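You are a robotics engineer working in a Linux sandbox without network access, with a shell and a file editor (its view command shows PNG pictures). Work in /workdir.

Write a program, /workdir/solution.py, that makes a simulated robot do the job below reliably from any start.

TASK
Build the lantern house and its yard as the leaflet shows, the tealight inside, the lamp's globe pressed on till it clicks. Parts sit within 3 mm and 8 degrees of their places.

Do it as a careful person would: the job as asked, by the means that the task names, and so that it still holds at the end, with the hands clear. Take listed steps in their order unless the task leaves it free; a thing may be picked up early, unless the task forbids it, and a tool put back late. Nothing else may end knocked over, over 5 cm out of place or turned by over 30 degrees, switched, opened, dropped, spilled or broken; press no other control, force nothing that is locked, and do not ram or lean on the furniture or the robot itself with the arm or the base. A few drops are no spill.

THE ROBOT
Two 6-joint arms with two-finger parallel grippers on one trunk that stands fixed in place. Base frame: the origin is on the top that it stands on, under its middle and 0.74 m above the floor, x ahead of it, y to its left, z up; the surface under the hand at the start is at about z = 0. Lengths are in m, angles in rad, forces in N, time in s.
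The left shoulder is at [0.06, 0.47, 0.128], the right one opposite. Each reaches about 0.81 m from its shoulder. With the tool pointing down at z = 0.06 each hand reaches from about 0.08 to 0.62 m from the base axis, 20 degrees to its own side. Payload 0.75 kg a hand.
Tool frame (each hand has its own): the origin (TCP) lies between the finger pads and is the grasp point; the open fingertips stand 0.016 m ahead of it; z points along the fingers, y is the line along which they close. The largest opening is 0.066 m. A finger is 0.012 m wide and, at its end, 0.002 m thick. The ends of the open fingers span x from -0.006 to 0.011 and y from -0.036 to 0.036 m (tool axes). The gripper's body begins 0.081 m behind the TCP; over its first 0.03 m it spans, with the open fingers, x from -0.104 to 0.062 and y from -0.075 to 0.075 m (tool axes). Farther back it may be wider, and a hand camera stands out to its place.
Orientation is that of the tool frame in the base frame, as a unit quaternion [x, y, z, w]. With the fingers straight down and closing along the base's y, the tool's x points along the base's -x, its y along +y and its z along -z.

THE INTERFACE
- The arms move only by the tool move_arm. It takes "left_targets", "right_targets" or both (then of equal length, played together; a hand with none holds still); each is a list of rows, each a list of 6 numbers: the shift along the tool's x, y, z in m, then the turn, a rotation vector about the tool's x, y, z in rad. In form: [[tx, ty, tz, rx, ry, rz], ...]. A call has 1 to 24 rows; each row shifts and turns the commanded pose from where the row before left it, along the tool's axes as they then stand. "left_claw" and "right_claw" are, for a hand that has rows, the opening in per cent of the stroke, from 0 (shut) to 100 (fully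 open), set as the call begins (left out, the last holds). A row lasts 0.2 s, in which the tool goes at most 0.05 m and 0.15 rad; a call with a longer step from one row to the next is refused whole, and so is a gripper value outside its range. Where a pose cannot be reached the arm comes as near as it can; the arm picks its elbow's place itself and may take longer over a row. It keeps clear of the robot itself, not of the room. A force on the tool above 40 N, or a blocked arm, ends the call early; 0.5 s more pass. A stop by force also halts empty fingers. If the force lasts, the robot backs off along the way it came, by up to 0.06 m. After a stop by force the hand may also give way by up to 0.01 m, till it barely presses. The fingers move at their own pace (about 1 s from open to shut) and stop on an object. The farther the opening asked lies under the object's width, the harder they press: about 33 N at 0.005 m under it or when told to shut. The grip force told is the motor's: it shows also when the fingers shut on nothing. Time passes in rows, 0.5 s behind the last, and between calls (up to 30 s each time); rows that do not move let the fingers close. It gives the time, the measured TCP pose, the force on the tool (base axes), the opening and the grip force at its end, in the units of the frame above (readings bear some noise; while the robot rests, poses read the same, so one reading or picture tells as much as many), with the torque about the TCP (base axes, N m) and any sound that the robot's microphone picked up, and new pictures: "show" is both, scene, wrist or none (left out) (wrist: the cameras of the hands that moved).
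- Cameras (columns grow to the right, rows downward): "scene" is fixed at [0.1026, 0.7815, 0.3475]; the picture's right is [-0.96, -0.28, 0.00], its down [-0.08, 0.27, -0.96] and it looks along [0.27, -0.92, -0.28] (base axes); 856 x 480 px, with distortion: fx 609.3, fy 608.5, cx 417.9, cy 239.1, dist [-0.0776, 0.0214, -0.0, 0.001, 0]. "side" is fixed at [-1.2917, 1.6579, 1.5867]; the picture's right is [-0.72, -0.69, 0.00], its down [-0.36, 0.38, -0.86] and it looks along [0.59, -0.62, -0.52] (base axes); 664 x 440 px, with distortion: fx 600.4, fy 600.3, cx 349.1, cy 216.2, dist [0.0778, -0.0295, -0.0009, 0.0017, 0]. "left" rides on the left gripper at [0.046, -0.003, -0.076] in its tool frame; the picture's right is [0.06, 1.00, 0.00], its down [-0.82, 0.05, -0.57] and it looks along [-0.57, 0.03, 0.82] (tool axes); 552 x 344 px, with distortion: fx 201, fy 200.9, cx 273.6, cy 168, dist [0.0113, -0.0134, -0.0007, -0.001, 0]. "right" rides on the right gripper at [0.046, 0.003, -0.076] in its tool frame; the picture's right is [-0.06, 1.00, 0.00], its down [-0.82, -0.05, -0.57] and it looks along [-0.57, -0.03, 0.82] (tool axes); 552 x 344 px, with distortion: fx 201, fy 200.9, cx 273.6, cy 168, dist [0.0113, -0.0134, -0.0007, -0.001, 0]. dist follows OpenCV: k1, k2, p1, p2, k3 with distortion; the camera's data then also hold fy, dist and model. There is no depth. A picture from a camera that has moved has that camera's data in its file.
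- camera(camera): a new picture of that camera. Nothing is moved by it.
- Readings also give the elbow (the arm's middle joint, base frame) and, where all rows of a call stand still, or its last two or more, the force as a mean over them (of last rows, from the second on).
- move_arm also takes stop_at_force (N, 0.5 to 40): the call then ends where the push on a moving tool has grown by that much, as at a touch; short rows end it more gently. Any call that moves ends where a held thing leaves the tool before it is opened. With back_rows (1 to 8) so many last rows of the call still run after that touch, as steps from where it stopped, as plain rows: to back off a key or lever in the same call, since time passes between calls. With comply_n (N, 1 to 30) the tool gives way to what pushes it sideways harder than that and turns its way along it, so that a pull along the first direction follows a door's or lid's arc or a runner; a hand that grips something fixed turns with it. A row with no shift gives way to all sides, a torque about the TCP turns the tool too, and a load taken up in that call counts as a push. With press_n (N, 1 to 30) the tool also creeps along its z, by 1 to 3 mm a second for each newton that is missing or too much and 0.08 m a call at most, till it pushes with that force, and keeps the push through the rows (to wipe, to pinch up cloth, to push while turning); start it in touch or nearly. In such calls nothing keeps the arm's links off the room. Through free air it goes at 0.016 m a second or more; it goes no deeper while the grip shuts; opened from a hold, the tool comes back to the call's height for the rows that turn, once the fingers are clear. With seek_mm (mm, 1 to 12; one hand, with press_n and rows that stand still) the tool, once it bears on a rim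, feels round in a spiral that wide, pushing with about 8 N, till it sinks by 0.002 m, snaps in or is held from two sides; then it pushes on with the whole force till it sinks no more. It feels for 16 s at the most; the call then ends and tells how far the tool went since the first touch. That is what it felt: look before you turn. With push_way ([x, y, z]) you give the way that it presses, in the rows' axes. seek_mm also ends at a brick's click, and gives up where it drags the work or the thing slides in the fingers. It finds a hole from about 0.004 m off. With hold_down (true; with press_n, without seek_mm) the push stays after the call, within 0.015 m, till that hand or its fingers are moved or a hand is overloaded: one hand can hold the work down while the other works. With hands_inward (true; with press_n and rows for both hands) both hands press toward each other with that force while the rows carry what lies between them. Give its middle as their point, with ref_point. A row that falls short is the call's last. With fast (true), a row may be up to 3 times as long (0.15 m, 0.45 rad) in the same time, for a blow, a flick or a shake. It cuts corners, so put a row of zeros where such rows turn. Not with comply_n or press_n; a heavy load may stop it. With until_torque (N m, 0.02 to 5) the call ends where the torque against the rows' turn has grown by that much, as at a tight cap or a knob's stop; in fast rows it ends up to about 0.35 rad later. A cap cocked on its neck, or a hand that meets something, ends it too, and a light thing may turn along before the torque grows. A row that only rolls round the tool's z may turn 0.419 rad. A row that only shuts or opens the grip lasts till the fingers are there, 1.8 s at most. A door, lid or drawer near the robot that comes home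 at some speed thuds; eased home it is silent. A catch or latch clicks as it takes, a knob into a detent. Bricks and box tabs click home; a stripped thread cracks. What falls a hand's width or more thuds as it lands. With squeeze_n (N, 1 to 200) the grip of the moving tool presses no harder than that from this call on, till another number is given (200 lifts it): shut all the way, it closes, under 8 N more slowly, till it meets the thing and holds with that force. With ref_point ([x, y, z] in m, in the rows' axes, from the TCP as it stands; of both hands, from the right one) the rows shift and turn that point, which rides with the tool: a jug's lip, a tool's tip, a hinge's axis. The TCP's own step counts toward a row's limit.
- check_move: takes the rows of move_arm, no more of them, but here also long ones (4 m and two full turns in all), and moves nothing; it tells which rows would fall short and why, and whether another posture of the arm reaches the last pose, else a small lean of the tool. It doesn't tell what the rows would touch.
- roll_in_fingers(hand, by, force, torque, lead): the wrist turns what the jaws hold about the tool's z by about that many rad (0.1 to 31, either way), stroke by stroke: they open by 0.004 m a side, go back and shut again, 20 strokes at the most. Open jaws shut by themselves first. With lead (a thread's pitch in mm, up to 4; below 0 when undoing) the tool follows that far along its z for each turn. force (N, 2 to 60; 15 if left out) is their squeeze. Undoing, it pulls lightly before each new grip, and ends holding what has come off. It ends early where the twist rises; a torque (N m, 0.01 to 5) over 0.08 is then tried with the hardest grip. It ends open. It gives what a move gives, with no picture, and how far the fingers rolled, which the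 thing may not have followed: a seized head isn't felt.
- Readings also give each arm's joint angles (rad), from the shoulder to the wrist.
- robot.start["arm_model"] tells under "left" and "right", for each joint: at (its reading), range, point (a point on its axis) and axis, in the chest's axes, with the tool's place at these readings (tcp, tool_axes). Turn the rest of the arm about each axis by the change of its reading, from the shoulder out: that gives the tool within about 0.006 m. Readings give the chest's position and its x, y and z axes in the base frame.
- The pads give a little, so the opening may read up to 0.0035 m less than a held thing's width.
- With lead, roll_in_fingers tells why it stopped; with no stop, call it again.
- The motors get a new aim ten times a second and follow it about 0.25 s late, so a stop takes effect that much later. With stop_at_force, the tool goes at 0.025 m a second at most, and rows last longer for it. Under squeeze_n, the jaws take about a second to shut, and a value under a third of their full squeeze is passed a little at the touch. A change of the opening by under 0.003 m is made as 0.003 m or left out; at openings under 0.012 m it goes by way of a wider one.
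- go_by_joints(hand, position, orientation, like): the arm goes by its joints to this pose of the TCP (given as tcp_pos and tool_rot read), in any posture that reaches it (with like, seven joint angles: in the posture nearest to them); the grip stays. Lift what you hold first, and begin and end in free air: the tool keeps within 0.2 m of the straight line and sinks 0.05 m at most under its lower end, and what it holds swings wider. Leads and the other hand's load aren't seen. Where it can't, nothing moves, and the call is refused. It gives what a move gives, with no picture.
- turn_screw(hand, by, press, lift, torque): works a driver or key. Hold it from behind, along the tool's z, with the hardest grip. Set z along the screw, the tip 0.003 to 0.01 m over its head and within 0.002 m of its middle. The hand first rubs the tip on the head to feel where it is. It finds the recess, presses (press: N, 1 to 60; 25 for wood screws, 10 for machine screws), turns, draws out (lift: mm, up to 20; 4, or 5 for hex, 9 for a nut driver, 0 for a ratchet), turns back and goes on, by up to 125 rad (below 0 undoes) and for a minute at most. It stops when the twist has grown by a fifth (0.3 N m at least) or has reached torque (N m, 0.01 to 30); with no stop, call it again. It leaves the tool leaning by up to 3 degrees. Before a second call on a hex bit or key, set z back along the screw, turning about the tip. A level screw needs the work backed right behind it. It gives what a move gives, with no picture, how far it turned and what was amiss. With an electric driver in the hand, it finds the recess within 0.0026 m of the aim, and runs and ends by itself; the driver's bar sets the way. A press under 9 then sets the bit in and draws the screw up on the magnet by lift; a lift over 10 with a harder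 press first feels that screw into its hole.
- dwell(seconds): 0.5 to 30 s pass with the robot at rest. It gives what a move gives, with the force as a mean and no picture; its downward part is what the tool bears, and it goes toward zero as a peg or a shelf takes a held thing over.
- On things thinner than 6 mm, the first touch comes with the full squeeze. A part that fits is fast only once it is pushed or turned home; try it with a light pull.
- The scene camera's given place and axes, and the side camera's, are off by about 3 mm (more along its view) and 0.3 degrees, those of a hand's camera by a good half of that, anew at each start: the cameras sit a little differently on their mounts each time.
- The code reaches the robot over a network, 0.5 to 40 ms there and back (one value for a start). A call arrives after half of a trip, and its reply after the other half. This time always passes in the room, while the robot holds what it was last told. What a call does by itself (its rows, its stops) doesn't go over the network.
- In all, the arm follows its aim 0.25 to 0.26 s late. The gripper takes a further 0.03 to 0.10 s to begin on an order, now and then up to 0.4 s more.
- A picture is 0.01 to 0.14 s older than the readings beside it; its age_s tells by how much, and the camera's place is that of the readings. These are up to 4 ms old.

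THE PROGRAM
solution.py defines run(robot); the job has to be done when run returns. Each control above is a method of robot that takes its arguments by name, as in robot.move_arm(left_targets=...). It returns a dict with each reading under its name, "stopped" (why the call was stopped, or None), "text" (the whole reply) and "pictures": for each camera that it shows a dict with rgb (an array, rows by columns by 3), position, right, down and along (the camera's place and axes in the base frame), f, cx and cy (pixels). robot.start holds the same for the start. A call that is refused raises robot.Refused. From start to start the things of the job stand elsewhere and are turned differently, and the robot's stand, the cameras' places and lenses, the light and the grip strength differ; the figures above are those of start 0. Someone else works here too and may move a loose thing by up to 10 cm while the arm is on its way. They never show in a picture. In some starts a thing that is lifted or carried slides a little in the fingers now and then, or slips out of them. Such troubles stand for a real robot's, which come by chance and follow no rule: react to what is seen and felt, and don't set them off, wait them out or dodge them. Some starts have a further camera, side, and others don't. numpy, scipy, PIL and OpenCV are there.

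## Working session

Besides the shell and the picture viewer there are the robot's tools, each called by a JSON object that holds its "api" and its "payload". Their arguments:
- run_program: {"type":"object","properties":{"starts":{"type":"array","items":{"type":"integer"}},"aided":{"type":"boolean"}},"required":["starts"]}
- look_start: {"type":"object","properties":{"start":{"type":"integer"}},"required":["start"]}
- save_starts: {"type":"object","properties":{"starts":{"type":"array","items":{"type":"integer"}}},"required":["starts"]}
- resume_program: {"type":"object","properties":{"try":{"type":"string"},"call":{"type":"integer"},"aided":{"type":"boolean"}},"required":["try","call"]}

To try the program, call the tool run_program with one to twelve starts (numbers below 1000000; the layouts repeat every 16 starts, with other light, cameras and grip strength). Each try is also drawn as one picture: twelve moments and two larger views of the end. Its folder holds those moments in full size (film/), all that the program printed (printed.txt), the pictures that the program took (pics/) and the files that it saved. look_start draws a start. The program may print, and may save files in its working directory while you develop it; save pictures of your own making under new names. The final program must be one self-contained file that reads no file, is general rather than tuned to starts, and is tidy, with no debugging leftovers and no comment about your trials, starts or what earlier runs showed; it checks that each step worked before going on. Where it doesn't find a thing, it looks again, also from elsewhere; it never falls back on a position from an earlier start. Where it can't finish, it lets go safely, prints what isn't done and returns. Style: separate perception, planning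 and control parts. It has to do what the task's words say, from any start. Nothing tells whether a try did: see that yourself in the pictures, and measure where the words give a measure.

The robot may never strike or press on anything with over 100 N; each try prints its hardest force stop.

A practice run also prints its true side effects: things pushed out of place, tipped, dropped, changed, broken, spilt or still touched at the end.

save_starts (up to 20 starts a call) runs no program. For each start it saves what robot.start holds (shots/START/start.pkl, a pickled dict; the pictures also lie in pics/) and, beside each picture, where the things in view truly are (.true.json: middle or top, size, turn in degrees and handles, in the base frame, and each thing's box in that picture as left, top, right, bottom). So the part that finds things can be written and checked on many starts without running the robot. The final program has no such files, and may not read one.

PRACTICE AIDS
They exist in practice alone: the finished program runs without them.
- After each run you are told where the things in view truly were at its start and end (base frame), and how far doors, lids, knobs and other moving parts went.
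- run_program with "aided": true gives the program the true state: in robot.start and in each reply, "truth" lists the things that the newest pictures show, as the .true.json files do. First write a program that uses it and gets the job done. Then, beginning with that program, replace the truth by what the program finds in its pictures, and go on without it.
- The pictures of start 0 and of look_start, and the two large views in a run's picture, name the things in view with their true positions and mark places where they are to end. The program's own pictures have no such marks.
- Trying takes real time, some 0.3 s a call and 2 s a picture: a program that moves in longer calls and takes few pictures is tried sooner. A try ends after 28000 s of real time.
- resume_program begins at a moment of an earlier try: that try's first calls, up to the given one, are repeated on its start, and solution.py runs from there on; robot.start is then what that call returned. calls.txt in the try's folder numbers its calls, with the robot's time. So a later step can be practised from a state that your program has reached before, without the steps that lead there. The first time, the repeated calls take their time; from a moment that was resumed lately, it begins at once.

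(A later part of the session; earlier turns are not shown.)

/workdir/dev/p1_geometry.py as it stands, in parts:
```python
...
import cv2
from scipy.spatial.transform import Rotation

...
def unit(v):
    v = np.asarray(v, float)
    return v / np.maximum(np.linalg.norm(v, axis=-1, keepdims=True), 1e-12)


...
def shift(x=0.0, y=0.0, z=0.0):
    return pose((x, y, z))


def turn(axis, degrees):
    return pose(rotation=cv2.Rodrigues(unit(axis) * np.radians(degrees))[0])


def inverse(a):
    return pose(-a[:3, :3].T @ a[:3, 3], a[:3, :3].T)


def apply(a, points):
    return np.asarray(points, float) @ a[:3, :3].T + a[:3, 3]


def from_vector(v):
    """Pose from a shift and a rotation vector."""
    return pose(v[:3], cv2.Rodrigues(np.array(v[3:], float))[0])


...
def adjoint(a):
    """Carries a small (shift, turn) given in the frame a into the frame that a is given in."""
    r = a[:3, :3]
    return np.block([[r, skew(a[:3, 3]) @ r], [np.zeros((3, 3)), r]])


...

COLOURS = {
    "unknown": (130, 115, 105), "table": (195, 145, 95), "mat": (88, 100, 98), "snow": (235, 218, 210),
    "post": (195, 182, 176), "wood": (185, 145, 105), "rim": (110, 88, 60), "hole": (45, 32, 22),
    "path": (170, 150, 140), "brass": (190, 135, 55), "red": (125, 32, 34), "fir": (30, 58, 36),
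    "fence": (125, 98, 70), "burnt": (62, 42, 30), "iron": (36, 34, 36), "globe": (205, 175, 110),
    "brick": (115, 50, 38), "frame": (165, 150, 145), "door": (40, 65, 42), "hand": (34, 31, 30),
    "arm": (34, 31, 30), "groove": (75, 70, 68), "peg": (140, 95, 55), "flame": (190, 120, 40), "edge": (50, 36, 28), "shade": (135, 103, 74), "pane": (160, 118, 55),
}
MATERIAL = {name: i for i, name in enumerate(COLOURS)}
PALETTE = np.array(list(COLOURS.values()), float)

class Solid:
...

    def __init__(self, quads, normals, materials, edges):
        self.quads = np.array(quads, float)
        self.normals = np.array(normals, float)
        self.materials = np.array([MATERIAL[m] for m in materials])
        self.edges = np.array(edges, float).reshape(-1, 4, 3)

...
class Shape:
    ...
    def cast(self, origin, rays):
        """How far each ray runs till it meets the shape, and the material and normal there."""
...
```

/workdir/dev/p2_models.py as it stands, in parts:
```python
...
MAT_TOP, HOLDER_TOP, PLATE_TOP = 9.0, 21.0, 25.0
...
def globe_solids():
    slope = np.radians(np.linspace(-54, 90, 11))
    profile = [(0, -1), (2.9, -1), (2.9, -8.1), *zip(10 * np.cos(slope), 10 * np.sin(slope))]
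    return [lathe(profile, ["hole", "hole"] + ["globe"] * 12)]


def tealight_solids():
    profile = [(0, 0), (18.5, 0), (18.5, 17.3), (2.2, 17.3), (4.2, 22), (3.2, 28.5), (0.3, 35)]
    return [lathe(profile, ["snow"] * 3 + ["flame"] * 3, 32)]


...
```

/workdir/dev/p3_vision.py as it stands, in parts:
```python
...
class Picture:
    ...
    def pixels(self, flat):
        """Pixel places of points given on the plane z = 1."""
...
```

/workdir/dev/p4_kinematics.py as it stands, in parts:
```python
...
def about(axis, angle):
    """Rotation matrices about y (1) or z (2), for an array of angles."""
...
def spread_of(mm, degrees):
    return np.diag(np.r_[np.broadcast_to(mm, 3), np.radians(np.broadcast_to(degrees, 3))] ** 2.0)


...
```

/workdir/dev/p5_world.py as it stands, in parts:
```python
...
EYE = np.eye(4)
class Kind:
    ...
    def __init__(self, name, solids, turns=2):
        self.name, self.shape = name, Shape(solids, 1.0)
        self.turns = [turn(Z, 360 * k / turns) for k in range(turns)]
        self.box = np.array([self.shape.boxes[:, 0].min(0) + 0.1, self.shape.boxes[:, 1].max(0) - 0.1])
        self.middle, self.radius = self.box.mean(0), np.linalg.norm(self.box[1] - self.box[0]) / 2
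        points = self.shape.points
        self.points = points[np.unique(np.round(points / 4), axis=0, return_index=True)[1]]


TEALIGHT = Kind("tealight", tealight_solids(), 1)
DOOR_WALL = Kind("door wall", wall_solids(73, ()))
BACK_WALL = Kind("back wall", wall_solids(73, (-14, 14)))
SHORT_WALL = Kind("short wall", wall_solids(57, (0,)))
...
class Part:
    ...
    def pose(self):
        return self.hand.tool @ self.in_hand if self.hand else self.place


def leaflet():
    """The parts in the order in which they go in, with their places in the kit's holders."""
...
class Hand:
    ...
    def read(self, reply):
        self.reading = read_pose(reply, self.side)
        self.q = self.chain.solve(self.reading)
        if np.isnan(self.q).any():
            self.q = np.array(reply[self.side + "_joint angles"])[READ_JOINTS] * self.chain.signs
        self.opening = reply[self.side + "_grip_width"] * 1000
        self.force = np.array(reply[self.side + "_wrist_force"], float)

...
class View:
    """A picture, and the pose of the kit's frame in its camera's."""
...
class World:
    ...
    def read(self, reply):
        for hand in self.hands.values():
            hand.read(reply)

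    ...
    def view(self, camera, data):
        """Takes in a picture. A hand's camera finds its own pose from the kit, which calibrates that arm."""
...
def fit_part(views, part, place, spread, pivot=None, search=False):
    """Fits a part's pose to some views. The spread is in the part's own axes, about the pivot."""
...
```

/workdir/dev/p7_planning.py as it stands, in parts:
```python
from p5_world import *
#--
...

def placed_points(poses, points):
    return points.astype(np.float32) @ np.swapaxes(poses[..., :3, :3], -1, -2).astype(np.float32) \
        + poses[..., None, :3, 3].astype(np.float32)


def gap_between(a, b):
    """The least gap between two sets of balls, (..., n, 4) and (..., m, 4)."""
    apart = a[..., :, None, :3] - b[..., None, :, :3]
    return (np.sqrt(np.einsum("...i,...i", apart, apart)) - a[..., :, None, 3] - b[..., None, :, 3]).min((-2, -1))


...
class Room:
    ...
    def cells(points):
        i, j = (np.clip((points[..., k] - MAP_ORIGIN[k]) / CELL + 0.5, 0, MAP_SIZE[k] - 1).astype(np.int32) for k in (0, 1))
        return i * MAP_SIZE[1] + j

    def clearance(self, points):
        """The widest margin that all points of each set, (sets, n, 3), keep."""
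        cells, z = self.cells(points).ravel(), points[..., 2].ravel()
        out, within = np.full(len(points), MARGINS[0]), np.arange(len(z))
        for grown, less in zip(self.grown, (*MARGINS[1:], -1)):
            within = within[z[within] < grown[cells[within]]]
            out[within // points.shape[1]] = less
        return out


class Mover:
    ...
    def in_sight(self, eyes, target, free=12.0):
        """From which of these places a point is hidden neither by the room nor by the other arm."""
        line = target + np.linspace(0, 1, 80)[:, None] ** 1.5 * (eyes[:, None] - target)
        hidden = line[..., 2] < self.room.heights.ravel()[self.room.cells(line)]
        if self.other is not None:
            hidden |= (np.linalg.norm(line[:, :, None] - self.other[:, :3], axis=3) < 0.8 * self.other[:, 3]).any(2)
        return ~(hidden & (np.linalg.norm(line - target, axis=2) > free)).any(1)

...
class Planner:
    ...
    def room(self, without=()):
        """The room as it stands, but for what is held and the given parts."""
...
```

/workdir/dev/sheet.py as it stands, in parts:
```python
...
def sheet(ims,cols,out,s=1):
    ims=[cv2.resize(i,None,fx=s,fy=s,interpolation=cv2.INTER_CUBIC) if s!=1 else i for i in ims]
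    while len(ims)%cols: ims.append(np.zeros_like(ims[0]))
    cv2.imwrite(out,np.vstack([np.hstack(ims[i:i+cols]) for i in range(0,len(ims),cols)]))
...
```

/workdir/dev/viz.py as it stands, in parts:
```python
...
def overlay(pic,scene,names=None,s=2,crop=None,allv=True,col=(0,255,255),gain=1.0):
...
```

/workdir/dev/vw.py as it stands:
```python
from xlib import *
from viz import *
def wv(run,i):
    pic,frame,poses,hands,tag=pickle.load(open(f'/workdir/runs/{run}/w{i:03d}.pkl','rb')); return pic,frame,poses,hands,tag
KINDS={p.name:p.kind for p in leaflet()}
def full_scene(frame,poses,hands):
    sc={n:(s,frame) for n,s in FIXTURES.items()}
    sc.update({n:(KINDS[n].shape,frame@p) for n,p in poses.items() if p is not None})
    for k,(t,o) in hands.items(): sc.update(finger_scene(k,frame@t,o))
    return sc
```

```bash
cd /workdir/dev; python - <<'E'
s=open('p1_geometry.py').read()
i=s.index('COLOURS = {'); j=s.index('MATERIAL = ')
s=s[:i]+'''COLOURS = {
    "unknown": (130, 120, 110), "table": (167, 143, 102), "mat": (88, 100, 98), "edge": (46, 34, 25),
    "snow": (204, 206, 204), "post": (160, 160, 157), "groove": (68, 68, 66), "path": (137, 131, 121),
    "wood": (156, 139, 110), "shade": (90, 82, 65), "rim": (80, 73, 57), "hole": (45, 39, 30),
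    "brass": (160, 130, 58), "red": (98, 33, 33), "frame": (145, 143, 138), "door": (28, 50, 30),
    "fir": (30, 56, 39), "fence": (112, 101, 81), "burnt": (47, 37, 32), "iron": (36, 37, 38),
    "globe": (186, 169, 113), "brick": (100, 52, 39), "peg": (125, 100, 65), "flame": (175, 125, 45),
    "hand": (31, 31, 30), "arm": (31, 31, 30),
}
'''+s[j:]
open('p1_geometry.py','w').write(s)
s=open('p7_planning.py').read()
s=s.replace('from p5_world import *','from p6_finding import *')
open('p7_planning.py','w').write(s)
E
cat > p6_finding.py <<'E'
from p5_world import *
#--
# =====================================================================================
# Perception: finding a part that may lie anywhere, by its colours
# =====================================================================================

STRIDE = 3
BLIND = [MATERIAL[name] for name in ("unknown", "hand", "arm")]
SEARCH_AREA = np.array([(-470.0, -405.0), (125.0, 405.0)])
UPRIGHTS = np.array([turn(axis, angle)[:3, :3] for axis, angle in ((X, 0), (X, 180), (X, 90), (X, -90), (Y, 90), (Y, -90))])


def tones(rgb):
    """Brightness and two hues, in which a change of light is a shift."""
    logs = np.log(np.asarray(rgb, np.float32) + 6)
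    return np.stack([logs.mean(-1), logs[..., 0] - logs[..., 1], logs[..., 2] - logs[..., 1]], -1)


def likeness(seen, tone):
    hue = 0.035 + 0.1 * np.abs(tone[1:]) + 0.04 * max(0, 4.6 - tone[0])
    off = (seen - tone.astype(np.float32)) / np.r_[0.3, hue].astype(np.float32)
    return (1 + np.einsum("...i,...i", off, off) / 8) ** -4


class Skin:
    """Points all over a shape's surface, and the directions from which each is hidden."""

    def __init__(self, shape, count=260):
        quads, normals, materials = (np.concatenate([getattr(solid, name) for solid in shape.solids])
                                     for name in ("quads", "normals", "materials"))
        areas = np.linalg.norm(np.cross(quads[:, 2] - quads[:, 0], quads[:, 3] - quads[:, 1]), axis=1) / 2
        counts = np.ceil(areas / areas.sum() * count - 0.02).astype(int)
        face = np.repeat(np.arange(len(quads)), counts)
        u, v = (np.arange(len(face))[:, None] * k % 1 for k in (0.754878, 0.569840))
        a, b, c, d = quads[face].transpose(1, 0, 2)
        self.points = (1 - v) * (a + u * (b - a)) + v * (d + u * (c - d))
        self.normals, self.materials, self.areas = normals[face], materials[face], areas[face] / counts[face]
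        height = np.linspace(-0.99, 0.99, 100)
        around = np.arange(100) * 2.399963
        self.ways = np.c_[np.sqrt(1 - height[:, None] ** 2) * np.c_[np.cos(around), np.sin(around)], height]
        self.shown = np.array([shape.cast(eye, (self.points - eye) / 1e3)[0] > 1e3 - 0.01 for eye in 1e3 * self.ways])
        self.shown |= (self.ways @ self.normals.T < 0.05) & self.shown.any(0)
        self.area = np.mean(self.shown * np.maximum(self.ways @ self.normals.T, 0) @ self.areas)


class Evidence:
    """How much each pixel of a view speaks for a part's materials, against what else is known to be there."""

    def __init__(self, view, part):
        self.view, self.kind, picture = view, part.kind, view.picture
        if part.kind.skin is None:
            part.kind.skin = Skin(part.kind.shape)
        grid = np.mgrid[1:picture.height:STRIDE, 1:picture.width:STRIDE][::-1].transpose(1, 2, 0)
        self.flat = picture.flat(grid).reshape(grid.shape)
        scene = {name: item for name, item in view.scene().items() if name != part.name}
        depth, material = (a.reshape(grid.shape[:2]) for a in cast(scene, self.flat.reshape(-1, 2))[:2])
        self.depth = np.minimum(depth, 5000).astype(np.float32)
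        seen = tones(cv2.GaussianBlur(picture.rgb, (0, 0), 0.7))
        coarse, known = seen[1::STRIDE, 1::STRIDE], tones(PALETTE)
        basis = np.isin(material, [MATERIAL[name] for name in ("mat", "snow", "table")])
        if basis.any():
            seen -= np.median((coarse - known[material])[basis], axis=0)
        usual = 0
        for m in np.setdiff1d(material, BLIND):
            plenty = np.sum(material == m) > 1500
            tone = np.median(coarse[material == m], axis=0) if plenty else known[m]
            usual = np.maximum(usual, self._spread(material == m) * likeness(seen, tone))
        clear = 1 - self._spread(np.isin(material, BLIND))
        self.layers = np.zeros((len(PALETTE), picture.height, picture.width), np.float32)
        for m in np.unique(part.kind.skin.materials):
            self.layers[m] = clear * np.log((0.02 + likeness(seen, known[m])) / (0.02 + usual))

    def _spread(self, mask):
        """A coarse mask, grown a little, at the picture's size."""
        grown = cv2.dilate(mask.astype(np.uint8), np.ones((3, 3), np.uint8))
        return grown.repeat(STRIDE, 0).repeat(STRIDE, 1)[:self.view.picture.height, :self.view.picture.width]

    def spots(self, count):
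        """Where the view has most of the part's colours."""
        skin, picture = self.kind.skin, self.view.picture
        main = [m for m in np.unique(skin.materials) if skin.areas[skin.materials == m].sum() > 0.2 * skin.areas.sum()]
        rays = np.dstack([self.flat, np.ones(self.depth.shape)]) @ self.view.frame[:3, :3]
        ground = self.view.eye + rays * self.depth[..., None]
        allowed = ((ground[..., :2] > SEARCH_AREA[0]) & (ground[..., :2] < SEARCH_AREA[1])).all(2) & (ground[..., 2] < 160)
        if not allowed.any():
            return []
        size = 0.5 * np.sqrt(skin.area) * picture.f / np.median(self.depth[allowed])
        merit = cv2.GaussianBlur(np.maximum(self.layers[main].max(0), -0.5), (0, 0), 0.7 * size)[1::STRIDE, 1::STRIDE] * allowed
        out = []
        while len(out) < count and merit.max() > 0.25:
            at = np.unravel_index(merit.argmax(), merit.shape)
            out.append(ground[at] + unit(self.view.eye - ground[at]) * min(10, self.kind.radius / 3))
            merit[np.linalg.norm(ground - ground[at], axis=2) < 1.3 * self.kind.radius] = 0
        return out

    def scores(self, poses):
        """For each pose, the evidence that the part's outline covers, for each of its usual area."""
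        skin, picture = self.kind.skin, self.view.picture
        places = self.view.frame @ poses
        ways = unit(np.linalg.inv(places)[:, :3, 3] - self.kind.middle)
        weights = skin.shown[(ways @ skin.ways.T).argmax(1)] * np.maximum(ways @ skin.normals.T, 0) * skin.areas
        rows, columns = np.nonzero(weights)
        points = placed_points(places, skin.points)[rows, columns]
        flat = np.clip(points[:, :2] / np.maximum(points[:, 2:], 1), -picture.extent, picture.extent)
        u, v = (picture.pixels(flat) + 0.5).astype(int).T
        inside = (u >= 0) & (u < picture.width - 2) & (v >= 0) & (v < picture.height - 2)
        u, v = u * inside, v * inside
        inside &= points[:, 2] < self.depth[v // STRIDE, u // STRIDE] + 10
        values = self.layers[skin.materials[columns], v, u] * inside * weights[rows, columns]
        return np.bincount(rows, values, len(poses)) / skin.area


def search_poses(evidences, spot, room, rng, chains=16):
    """The poses, best first, in which a part that rests near a spot best explains the views."""
    kind = evidences[0].kind

    def rated(rotations, middles):
        poses = np.tile(EYE, (len(middles), 1, 1))
        poses[:, :3, :3], poses[:, :3, 3] = rotations, middles * (1, 1, 0) - rotations @ kind.middle
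        points = placed_points(poses, kind.rim)
        heights = (room.heights_at(points) - points[..., 2]).max(1)
        poses[:, 2, 3] += heights
        return poses, np.mean([evidence.scores(poses) for evidence in evidences], axis=0) - 0.015 * heights

    rotations = about(2, rng.uniform(0, 2 * np.pi, 1600)) @ UPRIGHTS[rng.choice(6, 1600, p=(0.3, 0.1, 0.2, 0.2, 0.1, 0.1))]
    rotations[:500] = Rotation.from_quat(rng.normal(size=(500, 4))).as_matrix()
    poses, merits = rated(rotations, spot + rng.normal(size=(1600, 3)) * 0.3 * kind.radius)
    poses = poses[np.argsort(-merits)[:chains]]
    for scale in np.geomspace(0.4, 0.03, 12):
        sizes = scale * rng.random((chains, 24, 1)) * (np.arange(24) > 0)[:, None]
        twists = rng.normal(size=(chains, 24, 3)) * sizes * np.where(rng.random((chains, 24, 1)) < 0.5, Z, 1.5)
        rotations = Rotation.from_rotvec(twists.reshape(-1, 3)).as_matrix() @ poses[:, :3, :3].repeat(24, 0)
        middles = placed_points(poses, kind.middle[None]) + rng.normal(size=(chains, 24, 3)) * sizes * kind.radius / 2
        poses, merits = rated(rotations, middles.reshape(-1, 3))
        best = merits.reshape(chains, 24).argmax(1) + 24 * np.arange(chains)
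        poses, merits = poses[best], merits[best]
    return poses[np.argsort(-merits)]


def find_part(views, part, room, rng, spots=None):
    """The best fit of a part that rests somewhere in the last of these views, or None."""
    evidences = [Evidence(view, part) for view in views]
    middle, fits = pose(part.kind.middle), []
    for spot in evidences[-1].spots(3) if spots is None else spots:
        first = search_poses(evidences, spot, room, rng)[0]
        for flip in (EYE, turn(Z, 180), turn(Y, 180)):
            place = first @ middle @ flip @ inverse(middle)
            fit = fit_part(views, part, place, resting_spread(place, 2, 5, 0.7, 4))
            fit.score = np.mean([evidence.scores(fit.pose[None])[0] for evidence in evidences])
            fit.merit = fit.score * (0.3 + fit.match)
            fits += [fit] if fit.match > 0.45 and fit.score > 0.3 and fit.count > 10 else []
    return max(fits, key=lambda fit: fit.merit, default=None)


def resting_spread(place, slide, spin, lift, tilt):
    """The spread, in a part's own axes, of a part that may have slid and spun on what it rests on."""
    axes = adjoint(pose(rotation=place[:3, :3].T))
    return axes @ spread_of((slide, slide, lift), (tilt, tilt, spin)) @ axes.T
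E
python - <<'E'
s=open('/workdir/dev/p7_planning.py').read()
i=s.index('def placed_points'); j=s.index('def gap_between')
pp=s[i:j]; s=s[:i]+s[j:]
s=s.replace('''    def clearance(self, points):
        """The widest''','''    def heights_at(self, points):
        return self.heights.ravel()[self.cells(points)]

    def clearance(self, points):
        """The widest''').replace("self.room.heights.ravel()[self.room.cells(line)]","self.room.heights_at(line)")
open('/workdir/dev/p7_planning.py','w').write(s)
s=open('/workdir/dev/p1_geometry.py').read()
s=s.replace('def from_vector(v):','''def placed_points(poses, points):
    """The points as each of many poses carries them."""
    poses = poses.astype(np.float32)
    return points.astype(np.float32) @ np.swapaxes(poses[..., :3, :3], -1, -2) + poses[..., None, :3, 3]


def from_vector(v):''')
open('/workdir/dev/p1_geometry.py','w').write(s)
s=open('/workdir/dev/p5_world.py').read()
s=s.replace('''axis=0, return_index=True)[1]]
''','''axis=0, return_index=True)[1]]
        corners = np.concatenate([solid.quads.reshape(-1, 3) for solid in solids])
        corners = corners[np.unique(np.round(corners, 1), axis=0, return_index=True)[1]]
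        self.rim = np.concatenate([corners[ConvexHull(corners).vertices], self.points[::1 + len(self.points) // 150]])
        self.skin = None
''')
open('/workdir/dev/p5_world.py','w').write(s)
s=open('/workdir/dev/p1_geometry.py').read()
s=s.replace('from scipy.spatial.transform','from scipy.spatial import ConvexHull, cKDTree\nfrom scipy.spatial.transform')
open('/workdir/dev/p1_geometry.py','w').write(s)
E
cat > t8.py <<'E'
from vw import *
import sys
class FW:
    def __init__(s): s.parts=leaflet(); s.hands={}; s.trunk=shift(-422,34)
def mkview(run,i,w):
    pic,fr,poses,hands,tag=wv(run,i)
    sc={k:(s,inverse(fr)@p) for k,(s,p) in full_scene(fr,{p.name:p.place for p in w.parts},hands).items()}
    return View(pic,fr,sc)
if __name__=='__main__':
  ims=[]
  for run in sys.argv[1].split(','):
    w=FW(); P=Planner(w)
    for name in ('roof','tealight','chimney','globe'):
        part=next(p for p in w.parts if p.name==name); res=[]
        for i in (2,3,6,7,8):
            t=time.time(); v=mkview(run,i,w); f=find_part([v],part,P.room([part]),P.rng)
            if f: res.append((f.merit,i,f,v)); print(run[-2:],name,i,'sc %.2f m %.2f n %d'%(f.score,f.match,f.count),apply(f.pose,part.kind.middle).round(),'z',f.pose[:3,2],'x',f.pose[:2,0],'%.1fs'%(time.time()-t))
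        if res:
            _,i,f,v=max(res,key=lambda r:r[0]); part.place=f.pose
            c=apply(v.frame@f.pose,part.kind.middle); u=v.picture.pixels(c[:2]/c[2]); h=max(20,part.kind.radius*260/c[2])
            ims.append(cv2.resize(overlay(v.picture,v.scene(**{name:(part.kind.shape,f.pose)}),[name],100/h,(u[0]-h,u[1]-h,u[0]+h,u[1]+h)),(200,200)))
  sheet(ims,8,'../v/a.png')
E
python t8.py 011_start16,011_start24,011_start30
```

```text
16 roof 3 sc 2.86 m 0.97 n 188 [-292. -118.   32.] z [0.01 0.03 1.  ] x [-0.99  0.13] 1.7s
16 roof 6 sc 1.67 m 0.97 n 123 [-293. -119.   34.] z [-0.02 -0.08  1.  ] x [-0.99  0.12] 1.5s
16 roof 7 sc 1.79 m 0.98 n 184 [-293. -117.   35.] z [0.05 0.01 1.  ] x [-1.    0.07] 1.4s
16 chimney 2 sc 2.39 m 0.76 n 29 [-238.  113.    9.] z [-0.91 -0.42  0.04] x [-0.41  0.85] 1.6s
16 chimney 3 sc 2.87 m 0.80 n 87 [-239.  113.    9.] z [-0.9  -0.43 -0.02] x [-0.    0.05] 1.0s
16 chimney 6 sc 2.16 m 0.91 n 29 [-238.  112.    9.] z [-0.91 -0.41  0.04] x [-0.22  0.41] 0.8s
16 globe 7 sc 1.40 m 1.00 n 15 [-143. -378.   18.] z [0. 0. 1.] x [0.92 0.39] 0.8s
16 globe 8 sc 3.10 m 1.00 n 33 [-143. -379.   19.] z [-0.04 -0.05  1.  ] x [ 0.94 -0.34] 0.7s
24 roof 2 sc 1.93 m 0.99 n 153 [-171.   76.   42.] z [0.01 0.01 1.  ] x [0.68 0.73] 1.1s
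24 roof 3 sc 1.72 m 1.00 n 175 [-172.   76.   42.] z [ 0.01 -0.    1.  ] x [0.68 0.73] 2.0s
24 roof 6 sc 1.90 m 0.89 n 223 [-172.   76.   42.] z [0.   0.01 1.  ] x [0.68 0.74] 1.5s
24 tealight 6 sc 1.68 m 0.65 n 37 [-194. -165.   24.] z [ 0.74 -0.45 -0.49] x [-0.19 -0.85] 0.7s
24 tealight 7 sc 1.41 m 0.59 n 27 [-197. -165.   23.] z [-0.19  0.6  -0.78] x [-0.75  0.43] 1.5s
24 chimney 2 sc 1.93 m 0.91 n 52 [-296.   38.   13.] z [-0.01 -0.    1.  ] x [-0.93  0.37] 2.0s
24 chimney 7 sc 2.28 m 0.84 n 49 [-296.   36.   13.] z [-0.01  0.02  1.  ] x [0.67 0.74] 1.9s
24 globe 7 sc 0.64 m 1.00 n 11 [-246. -311.    9.] z [-0.04 -0.01 -1.  ] x [-0.04 -1.  ] 0.9s
30 roof 2 sc 3.59 m 0.97 n 182 [-255.   86.   37.] z [-0.14 -0.    0.99] x [0.53 0.85] 1.4s
30 roof 3 sc 2.39 m 0.53 n 97 [-252.   81.   41.] z [-0.02 -0.16  0.99] x [0.5  0.85] 1.6s
30 roof 6 sc 1.98 m 0.93 n 122 [-255.   86.   39.] z [-0.13  0.03  0.99] x [0.52 0.85] 2.0s
30 roof 7 sc 0.78 m 0.77 n 95 [-259.   79.   37.] z [-0.11  0.13  0.99] x [0.43 0.9 ] 1.8s
30 tealight 3 sc 1.28 m 0.48 n 33 [-230. -193.   22.] z [ 0.03 -0.91 -0.42] x [-0.06  0.41] 1.8s
30 tealight 6 sc 2.31 m 0.71 n 32 [-232. -204.   18.] z [-0.21 -0.44 -0.87] x [ 0.9  -0.44] 2.0s
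30 tealight 7 sc 2.46 m 0.85 n 58 [-229. -204.   18.] z [-0.14  0.46 -0.88] x [-0.97 -0.22] 2.0s
30 chimney 3 sc 2.88 m 0.92 n 56 [-251. -140.   13.] z [-0.   -0.01  1.  ] x [-0.95  0.32] 2.0s
30 chimney 6 sc 1.83 m 1.00 n 52 [-251. -140.   13.] z [-0.02  0.05  1.  ] x [-0.97  0.25] 1.9s
30 chimney 7 sc 2.13 m 0.91 n 52 [-251. -140.   13.] z [-0.    0.02  1.  ] x [0.07 1.  ] 1.9s
30 globe 3 sc 1.40 m 0.76 n 13 [-208. -350.   19.] z [-0.02  0.03 -1.  ] x [0.9  0.44] 2.4s
30 globe 7 sc 3.31 m 1.00 n 27 [-209. -349.   18.] z [0.02 0.02 1.  ] x [-0.97  0.24] 1.3s
30 globe 8 sc 2.52 m 0.46 n 11 [-210. -349.   18.] z [-0.  0. -1.] x [-0.64 -0.76] 2.3s
```

```bash
cd /workdir/dev; cat > t9.py <<'E'
from t8 import *
ims=[]
for run,i,c,name in (('011_start24',6,(-197,-163,26),'tealight'),('011_start24',7,(-197,-163,26),'tealight'),('011_start30',7,(-233,-203,23),'tealight'),('011_start16',6,(-145,-196,26),'tealight'),('011_start24',7,(-246,-311,10),'globe'),('011_start24',8,(-246,-311,10),'globe'),('011_start24',6,(-246,-311,10),'globe'),('011_start30',8,(-209,-349,18),'globe')):
    w=FW(); v=mkview(run,i,w); part=next(p for p in w.parts if p.name==name)
    c=apply(v.frame,c); u=v.picture.pixels(c[:2]/c[2]).round().astype(int); h=22 if name=='tealight' else 14
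    E=Evidence(v,part); cr=lambda a: cv2.resize(np.pad(a,((30,30),(30,30),(0,0)))[u[1]-h+30:u[1]+h+30,u[0]-h+30:u[0]+h+30],(200,200),interpolation=cv2.INTER_NEAREST)
    ms=[MATERIAL[m] for m in (('snow','flame') if name=='tealight' else ('globe','hole'))]
    ims.append(np.vstack([cr(v.picture.rgb[...,::-1].astype(np.uint8))]+[cr(np.clip(128+35*E.layers[m],0,255).astype(np.uint8)[...,None].repeat(3,2)) for m in ms]))
    f=tones(v.picture.rgb); g=np.mgrid[1:344:3,1:552:3][::-1].transpose(1,2,0); m=cast(v.scene(),v.picture.flat(g))[1].reshape(g.shape[:2])
    f-=np.median(f[1::3,1::3][m==MATERIAL['mat']],0)-tones(PALETTE)[MATERIAL['mat']]
    k=7 if name=='tealight' else 5
    x=f[u[1]-k:u[1]+k+1,u[0]-k:u[0]+k+1].reshape(-1,3); print(name,np.median(x,0),'darkest',x[x[:,0].argsort()[:4]].mean(0),'table',np.median(f[1::3,1::3][m==MATERIAL['table']],0))
print({k:tones(PALETTE)[MATERIAL[k]] for k in('snow','flame','globe','hole','table')})
sheet(ims,8,'../v/a.png')
E
python t9.py
```

```text
tealight [ 5.23 -0.03 -0.03] darkest [ 4.66  0.18 -0.43] table [ 4.89  0.13 -0.27]
tealight [ 5.34 -0.02 -0.02] darkest [ 4.63  0.21 -0.48] table [ 4.9   0.15 -0.29]
tealight [ 5.26  0.01 -0.03] darkest [ 4.57  0.27 -0.56] table [ 4.94  0.17 -0.31]
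tealight [ 5.25 -0.08 -0.04] darkest [ 4.64  0.21 -0.56] table [ 4.96  0.14 -0.27]
globe [ 5.1   0.06 -0.34] darkest [ 3.57  0.29 -1.27] table [ 4.9   0.15 -0.29]
globe [ 4.77  0.12 -0.43] darkest [ 4.17  0.23 -0.66] table [ 4.84  0.15 -0.26]
globe [ 4.91  0.07 -0.39] darkest [ 3.82  0.15 -0.88] table [ 4.89  0.13 -0.27]
globe [ 5.17  0.1  -0.39] darkest [ 4.65  0.14 -0.45] table [ 4.59  0.18 -0.23]
{'snow': array([ 5.35, -0.01, -0.01], dtype=float32), 'flame': array([ 4.67,  0.32, -0.94], dtype=float32), 'globe': array([ 5.07,  0.09, -0.39], dtype=float32), 'hole': array([ 3.77,  0.13, -0.22], dtype=float32), 'table': array([ 4.95,  0.15, -0.32], dtype=float32)}
```

View /workdir/v/a.png

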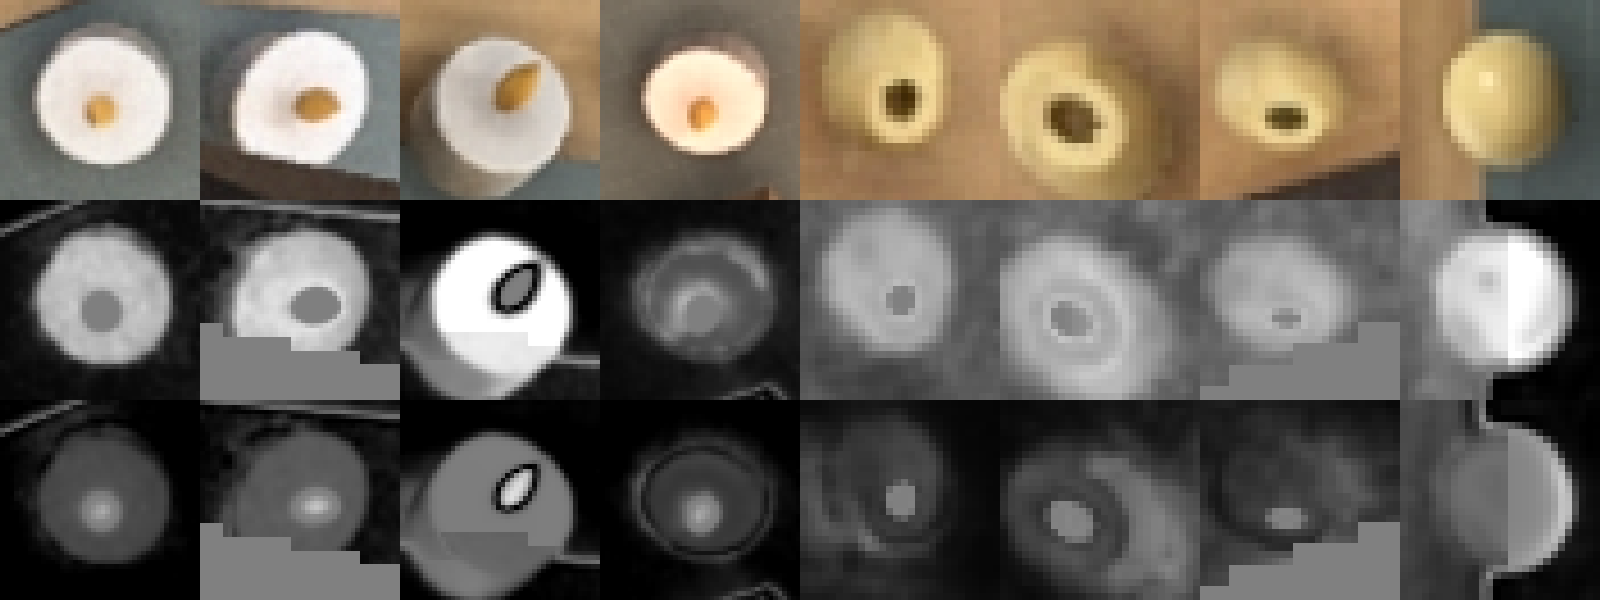

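```bash
cd /workdir/dev; python - <<'E'
s=open('p1_geometry.py').read()
s=s.replace('''"globe": (186, 169, 113), "brick"''','''"globe": (196, 180, 120), "socket": (72, 56, 20), "brick"''').replace('"flame": (175, 125, 45),\n    "hand"','\n    "flame": (168, 128, 60), "hand"').replace("65), \n","65),\n")
open('p1_geometry.py','w').write(s)
s=open('p2_models.py').read()
s=s.replace('''["hole", "hole"] + ["globe"] * 12''','''["socket"] * 2 + ["globe"] * 12''')
open('p2_models.py','w').write(s)
s=open('p6_finding.py').read()
s=s.replace('''    off = (seen - tone.astype(np.float32)) / np.r_[0.3, hue].astype(np.float32)
''','''    off = (seen - tone.astype(np.float32)) / np.r_[0.3, hue].astype(np.float32)
    off[..., 0] = np.maximum(off[..., 0], -0.6 * off[..., 0])
''')
s=s.replace('''        usual = 0
''','''        seen[(picture.rgb.max(2) > 246) & (picture.rgb.min(2) > 175)] = known[MATERIAL["snow"]]
        usual = 0
''')
s=s.replace('''@ self.areas)

''','''@ self.areas)
        self.centre = np.average(self.points, axis=0, weights=self.areas)

''',1)
i=s.index('def search_poses'); j=s.index('def resting_spread')
s=s[:i]+'''def merits(evidences, poses):
    """How well these poses explain the views; a low centre of mass counts in a pose's favour."""
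    heights = placed_points(poses, evidences[0].kind.skin.centre[None])[:, 0, 2]
    return np.mean([evidence.scores(poses) for evidence in evidences], axis=0) - 0.015 * (heights - MAT_TOP)


def search_pose(evidences, spot, room, rng, count=1600):
    """The pose in which a part that rests near a spot best explains the views."""
    kind = evidences[0].kind

    def rested(rotations, middles):
        poses = np.tile(EYE, (len(middles), 1, 1))
        poses[:, :3, :3], poses[:, :3, 3] = rotations, middles - rotations @ kind.middle
        points = placed_points(poses, kind.rim)
        poses[:, 2, 3] += (room.heights_at(points) - points[..., 2]).max(1)
        return poses, merits(evidences, poses)

    rotations = about(2, rng.uniform(0, 2 * np.pi, count)) @ UPRIGHTS[rng.integers(6, size=count)]
    rotations[::3] = Rotation.from_quat(rng.normal(size=(count, 4))).as_matrix()[::3]
    poses, values = rested(rotations, spot + rng.normal(size=(count, 3)) * 0.3 * kind.radius)
    lying = (poses[:, 2, :3] @ UPRIGHTS[:, 2].T).argmax(1)
    poses = poses[np.concatenate([np.argsort(-values + 100 * (lying != k))[:4] for k in range(6)])]
    for stage, scale in enumerate(np.geomspace(0.45, 0.03, 14)):
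        shape = (len(poses), 24, 1)
        sizes = scale * rng.random(shape) * (np.arange(24) > 0)[:, None]
        twists = rng.normal(size=(*shape[:2], 3)) * sizes * np.where(rng.random(shape) < 0.5, Z, 1.5)
        twists[:, -2:, 2] += np.pi
        rotations = Rotation.from_rotvec(twists.reshape(-1, 3)).as_matrix() @ poses[:, :3, :3].repeat(24, 0)
        middles = placed_points(poses, kind.middle[None]) + rng.normal(size=twists.shape) * sizes * kind.radius / 2
        poses, values = rested(rotations, middles.reshape(-1, 3))
        best = values.reshape(-1, 24).argmax(1) + 24 * np.arange(shape[0])
        poses = poses[best[np.argsort(-values[best])][:max(6, 24 - 2 * stage)]]
    return poses[0]


def find_part(views, part, room, rng, spots=None):
    """The best fit of a part that rests somewhere in the last of these views, or None."""
    evidences = [Evidence(view, part) for view in views]
    middle, fits = pose(part.kind.middle), []
    for spot in evidences[-1].spots(3) if spots is None else spots:
        first = search_pose(evidences, spot, room, rng)
        for place in (first, first @ middle @ turn(Z, 180) @ inverse(middle))[:1 + (part.kind is ROOF)]:
            fit = fit_part(views, part, place, resting_spread(place, 2, 5, 0.7, 4))
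            fit.merit = merits(evidences, fit.pose[None])[0] * (0.3 + fit.match)
            fits += [fit] if fit.match > 0.45 and fit.merit > 0.3 and fit.count > 10 else []
    return max(fits, key=lambda fit: fit.merit, default=None)


'''+s[j:]
open('p6_finding.py','w').write(s)
E
sed -i 's/f.score/f.merit/' t8.py; python t8.py 011_start16,011_start24,011_start30,011_start27,011_start19,011_start17 | grep -v "roof\|chimney"
```

```text
16 tealight 6 sc 1.67 m 0.53 n 29 [-144. -193.   22.] z [ 0.7   0.   -0.71] x [0.7 0.2] 1.5s
16 globe 7 sc 1.81 m 1.00 n 19 [-143. -378.   18.] z [0.01 0.02 1.  ] x [0.79 0.61] 0.8s
16 globe 8 sc 4.04 m 1.00 n 35 [-143. -379.   18.] z [0. 0. 1.] x [ 0.16 -0.99] 0.8s
24 tealight 6 sc 1.25 m 0.55 n 30 [-192. -168.   26.] z [ 0.68 -0.69 -0.25] x [0.71 0.55] 1.5s
24 tealight 7 sc 1.52 m 0.71 n 29 [-197. -164.   24.] z [-0.15  0.8  -0.59] x [-0.46 -0.58] 1.4s
24 globe 6 sc 1.44 m 0.86 n 19 [-249. -317.    9.] z [-0.01  0.    1.  ] x [ 0.93 -0.37] 1.2s
24 globe 7 sc 1.34 m 0.79 n 22 [-249. -314.    9.] z [-0.05 -0.02  1.  ] x [ 0.83 -0.56] 1.1s
24 globe 8 sc 1.25 m 0.59 n 20 [-252. -315.   10.] z [-0.01  0.08  1.  ] x [-0.61  0.79] 0.9s
30 tealight 6 sc 1.96 m 0.70 n 30 [-233. -205.   21.] z [-0.32 -0.61 -0.72] x [ 0.78 -0.61] 2.1s
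30 tealight 7 sc 2.48 m 0.83 n 62 [-230. -204.   18.] z [-0.2   0.41 -0.89] x [ 0.11 -0.89] 2.1s
30 globe 7 sc 4.33 m 1.00 n 26 [-209. -348.   18.] z [-0.    0.01  1.  ] x [-0.92  0.39] 0.8s
30 globe 8 sc 3.08 m 0.79 n 22 [-210. -349.   18.] z [ 0. -0.  1.] x [0.53 0.85] 1.5s
27 tealight 3 sc 1.08 m 0.51 n 37 [-229. -198.   22.] z [ 0.16 -0.82 -0.55] x [-0.35  0.47] 1.8s
27 tealight 6 sc 2.37 m 0.61 n 33 [-234. -203.   17.] z [-0.49 -0.08 -0.87] x [-0.85 -0.18] 1.5s
27 tealight 7 sc 1.54 m 0.60 n 40 [-231. -210.   16.] z [-0.33 -0.03 -0.94] x [ 0.18 -0.98] 1.1s
27 tealight 8 sc 1.57 m 0.91 n 78 [-233. -204.   24.] z [-0.45  0.01  0.9 ] x [-0.75 -0.55] 1.1s
27 globe 3 sc 0.80 m 0.62 n 15 [-296. -375.    8.] z [-0. -0.  1.] x [-0.6  0.8] 0.8s
27 globe 6 sc 1.04 m 0.63 n 17 [-296. -373.    9.] z [-0. -0.  1.] x [ 0.42 -0.91] 1.6s
27 globe 7 sc 1.37 m 1.00 n 18 [-296. -372.    9.] z [-0.01 -0.    1.  ] x [ 1.   -0.03] 1.1s
27 globe 8 sc 0.85 m 0.74 n 17 [-299. -372.    9.] z [-0.01  0.01  1.  ] x [-0.66 -0.75] 1.6s
19 tealight 2 sc 0.53 m 0.50 n 12 [119. 177.  28.] z [ 0.7  -0.17 -0.7 ] x [ 0.21 -0.88] 1.3s
19 tealight 3 sc 0.83 m 0.65 n 20 [-348. -150.   18.] z [-0.67 -0.71 -0.24] x [-0.05 -0.27] 1.8s
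19 tealight 6 sc 1.99 m 0.82 n 31 [-348. -158.   16.] z [-0.75 -0.39 -0.53] x [-0.3  -0.51] 1.9s
19 globe 7 sc 4.30 m 1.00 n 28 [-202. -330.   19.] z [ 0.11 -0.3   0.95] x [-0.14  0.94] 1.2s
19 globe 8 sc 3.81 m 1.00 n 33 [-203. -330.   19.] z [ 0.05 -0.02  1.  ] x [-0.09 -1.  ] 1.7s
17 tealight 6 sc 1.83 m 0.53 n 28 [-191. -169.   26.] z [ 0.8  -0.55 -0.23] x [0.48 0.83] 1.2s
17 tealight 7 sc 1.24 m 0.48 n 21 [-197. -166.   22.] z [-0.03  0.73 -0.68] x [-0.05  0.68] 1.7s
17 globe 7 sc 4.22 m 1.00 n 25 [-197. -316.   18.] z [-0.    0.01  1.  ] x [-0.68 -0.73] 1.1s
17 globe 8 sc 3.82 m 0.87 n 34 [-197. -316.   18.] z [-0.03 -0.    1.  ] x [0.99 0.12] 1.0s
```

View /workdir/v/a.png

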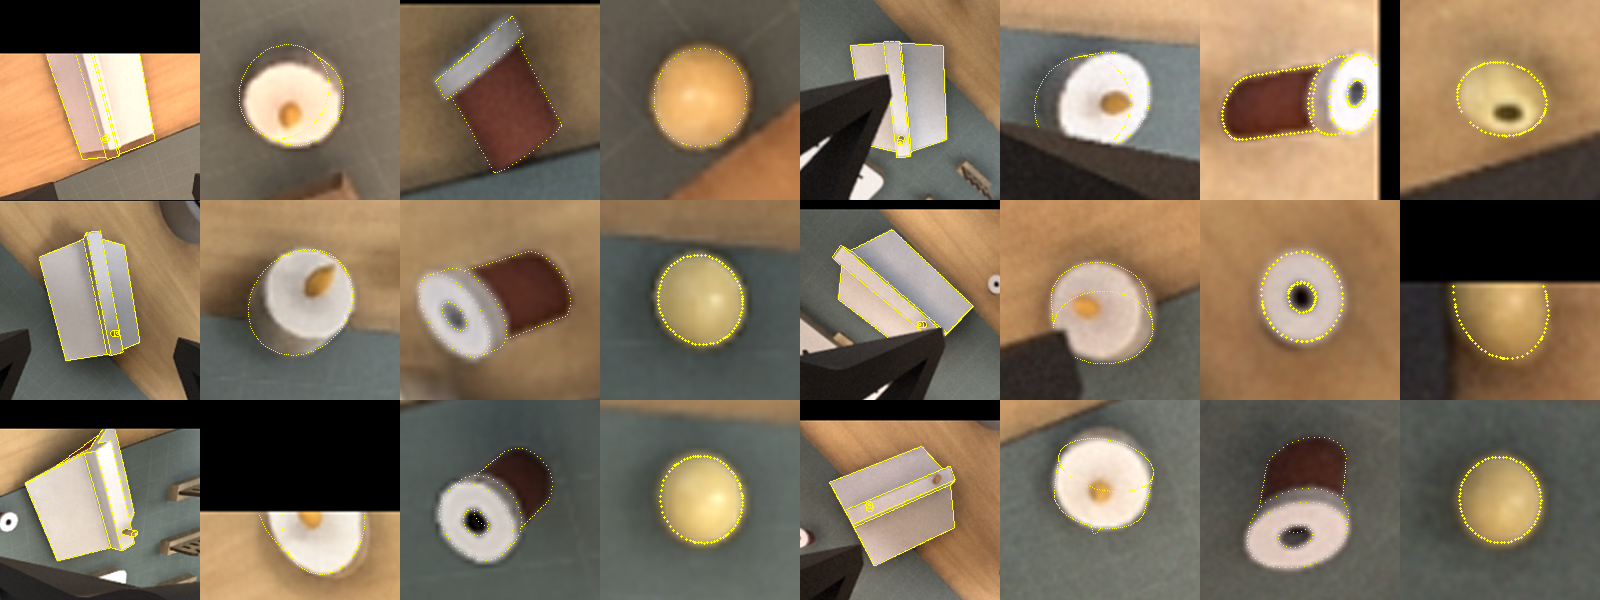

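```bash
cd /workdir/dev; python - <<'E'
s=open('p1_geometry.py').read()
s=s.replace('''"flame": (168, 128, 60),''','''"flame": (168, 128, 60), "wax": (135, 133, 124),''')
open('p1_geometry.py','w').write(s)
s=open('p2_models.py').read()
s=s.replace('''["snow"] * 3 + ["flame"] * 3''','''["snow", "wax", "snow"] + ["flame"] * 3''')
open('p2_models.py','w').write(s)
s=open('p6_finding.py').read()
s=s.replace('''        self.normals, self.materials, self.areas = normals[face], materials[face], areas[face] / counts[face]
''','''        stretch = np.linalg.norm(np.cross((1 - v) * (b - a) + v * (c - d), (1 - u) * (d - a) + u * (c - b)), axis=1)
        self.areas = areas[face] * stretch / np.maximum(np.bincount(face, stretch)[face], 1e-9)
        self.normals, self.materials = normals[face], materials[face]
''')
s=s.replace('''weights=self.areas)
''','''weights=self.areas)
        shares = np.bincount(self.materials, self.areas * self.shown.mean(0))
        self.main = np.flatnonzero(shares > 0.2 * shares.sum())
''')
s=s.replace('''clear * np.log((0.02 + likeness(seen, known[m])) / (0.02 + usual))
''','''clear * np.log((0.06 + likeness(seen, known[m])) / (0.02 + usual))
        self.main = self.layers[part.kind.skin.main].max(0)
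        for m in np.unique(part.kind.skin.materials):
            self.layers[m] += 2 * np.maximum(self.layers[m] - np.maximum(self.main, 0), 0)
''')
s=s.replace('''        main = [m for m in np.unique(skin.materials) if skin.areas[skin.materials == m].sum() > 0.2 * skin.areas.sum()]
''','').replace("self.layers[main].max(0)","self.main")
s=s.replace('''        twists[:, -2:, 2] += np.pi
''','''        twists[:, -2:, 2] += np.pi
        twists[:, 1:7] = rng.normal(size=(len(poses), 6, 3)) * 1.5
''')
open('p6_finding.py','w').write(s)
E
python t8.py 011_start16,011_start24,011_start30,011_start27,011_start19,011_start17 | grep -v "chimney" | cut -c1-100
```

```text
16 roof 3 sc 3.54 m 0.97 n 191 [-293. -117.   33.] z [0.01 0.01 1.  ] x [-0.99  0.13] 1.7s
16 roof 6 sc 4.67 m 1.00 n 126 [-292. -116.   33.] z [-0.01 -0.    1.  ] x [-0.99  0.12] 1.8s
16 roof 7 sc 2.66 m 0.97 n 184 [-293. -117.   34.] z [0.05 0.01 1.  ] x [-1.    0.08] 1.7s
16 tealight 6 sc 2.71 m 0.88 n 64 [-146. -195.   30.] z [-0.09  0.03  1.  ] x [-0.57  0.82] 1.8s
16 globe 7 sc 1.94 m 1.00 n 16 [-143. -378.   18.] z [-0.01 -0.    1.  ] x [0.93 0.38] 2.2s
16 globe 8 sc 4.18 m 1.00 n 34 [-143. -379.   18.] z [ 0.01 -0.    1.  ] x [-0.14  0.99] 1.7s
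24 roof 2 sc 2.37 m 0.98 n 152 [-171.   76.   42.] z [0.01 0.01 1.  ] x [0.68 0.73] 1.6s
24 roof 3 sc 2.04 m 1.00 n 175 [-172.   76.   42.] z [ 0.01 -0.    1.  ] x [0.68 0.73] 2.1s
24 roof 6 sc 2.31 m 0.78 n 200 [-172.   75.   44.] z [0.   0.02 1.  ] x [-0.67 -0.74] 2.0s
24 roof 7 sc 0.80 m 0.68 n 63 [-172.   75.   42.] z [0.02 0.03 1.  ] x [0.65 0.76] 1.6s
24 tealight 7 sc 2.18 m 0.88 n 67 [-197. -163.   26.] z [-0.01 -0.    1.  ] x [0.83 0.56] 1.7s
24 globe 7 sc 1.43 m 0.75 n 30 [-249. -314.    9.] z [-0.44 -0.13 -0.89] x [ 0.79 -0.53] 2.3s
30 roof 2 sc 4.70 m 0.98 n 185 [-255.   86.   37.] z [-0.13 -0.    0.99] x [0.53 0.85] 1.9s
30 roof 3 sc 2.18 m 0.72 n 107 [-260.   86.   39.] z [-0.27 -0.02  0.96] x [-0.5  -0.85] 1.8s
30 roof 6 sc 2.20 m 0.92 n 120 [-255.   86.   39.] z [-0.13  0.04  0.99] x [0.52 0.85] 2.0s
30 roof 7 sc 0.87 m 0.74 n 92 [-258.   78.   39.] z [-0.13  0.11  0.99] x [0.44 0.89] 1.5s
30 tealight 7 sc 3.79 m 0.92 n 85 [-233. -204.   24.] z [-0.41 -0.    0.91] x [-0.84  0.4 ] 1.8s
30 globe 7 sc 4.41 m 1.00 n 27 [-209. -348.   18.] z [-0.02  0.05  1.  ] x [-0.08 -1.  ] 1.6s
30 globe 8 sc 2.91 m 0.70 n 16 [-210. -349.   18.] z [0.01 0.   1.  ] x [-0.16  0.99] 1.9s
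27 roof 2 sc 1.87 m 0.95 n 188 [-174.    6.   42.] z [ 0.   -0.01  1.  ] x [-0.06  1.  ] 1.5s
27 roof 3 sc 1.72 m 0.92 n 208 [-174.    5.   41.] z [ 0. -0.  1.] x [-0.06  1.  ] 1.5s
27 roof 6 sc 1.62 m 0.89 n 127 [-175.    6.   42.] z [0.01 0.02 1.  ] x [ 0.05 -1.  ] 1.2s
27 roof 7 sc 1.16 m 0.92 n 86 [-174.    6.   42.] z [0.   0.01 1.  ] x [ 0.06 -1.  ] 1.4s
27 tealight 3 sc 2.87 m 0.82 n 51 [-232. -203.   24.] z [-0.42  0.03  0.91] x [ 0.37 -0.91] 1.3s
27 tealight 6 sc 3.73 m 0.96 n 64 [-232. -204.   24.] z [-0.42  0.06  0.91] x [-0.57  0.76] 1.2s
27 tealight 7 sc 3.50 m 0.87 n 79 [-232. -206.   25.] z [-0.44 -0.02  0.9 ] x [0.07 1.  ] 1.1s
27 tealight 8 sc 3.62 m 0.98 n 88 [-234. -204.   23.] z [-0.41 -0.    0.91] x [-0.91 -0.09] 1.0s
27 globe 6 sc 1.28 m 0.77 n 20 [-296. -372.    9.] z [-0.02  0.02  1.  ] x [0.9  0.43] 1.5s
27 globe 7 sc 1.40 m 1.00 n 19 [-296. -371.    9.] z [-0.01  0.02  1.  ] x [-0.4  -0.92] 1.5s
19 roof 2 sc 3.01 m 1.00 n 146 [-188.   79.   42.] z [0.01 0.   1.  ] x [0.96 0.27] 1.0s
19 roof 3 sc 2.85 m 1.00 n 264 [-189.   79.   42.] z [ 0. -0.  1.] x [0.96 0.28] 1.3s
19 roof 6 sc 2.96 m 0.90 n 204 [-188.   79.   42.] z [0.01 0.01 1.  ] x [0.96 0.29] 1.5s
19 roof 7 sc 0.90 m 1.00 n 68 [-187.   81.   42.] z [-0.06 -0.03  1.  ] x [0.98 0.21] 1.2s
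19 tealight 3 sc 2.05 m 0.94 n 32 [-340. -155.   18.] z [0.08 0.01 1.  ] x [ 0.23 -0.97] 1.6s
19 tealight 6 sc 2.60 m 1.00 n 32 [-340. -155.   18.] z [0.03 0.01 1.  ] x [-0.99 -0.11] 1.3s
19 tealight 7 sc 0.85 m 0.82 n 14 [-361.   31.   19.] z [-0.53  0.84 -0.15] x [0.84 0.49] 1.2s
19 globe 7 sc 4.40 m 1.00 n 26 [-203. -330.   18.] z [ 0.01 -0.02  1.  ] x [-0.93  0.38] 2.1s
19 globe 8 sc 3.93 m 0.97 n 33 [-201. -329.   20.] z [0.8  0.27 0.54] x [-0.6   0.45] 1.9s
17 roof 2 sc 3.65 m 0.94 n 215 [-247.   51.   38.] z [-0.16 -0.01  0.99] x [ 0.93 -0.34] 1.6s
17 roof 6 sc 2.41 m 1.00 n 157 [-247.   50.   41.] z [-0.14  0.02  0.99] x [-0.93  0.33] 2.1s
17 roof 7 sc 1.86 m 0.94 n 177 [-247.   50.   40.] z [-0.17 -0.    0.99] x [ 0.92 -0.36] 1.6s
17 tealight 6 sc 2.96 m 0.85 n 66 [-197. -165.   28.] z [-0.01  0.04  1.  ] x [-0.43  0.9 ] 1.4s
17 tealight 7 sc 1.98 m 0.87 n 62 [-197. -166.   27.] z [-0.01  0.01  1.  ] x [ 0.14 -0.99] 1.5s
17 globe 7 sc 4.33 m 1.00 n 25 [-197. -316.   18.] z [-0.02  0.05  1.  ] x [-1.    0.03] 2.1s
17 globe 8 sc 4.22 m 0.95 n 37 [-197. -316.   18.] z [-0.   -0.04  1.  ] x [ 0.56 -0.83] 1.6s
```

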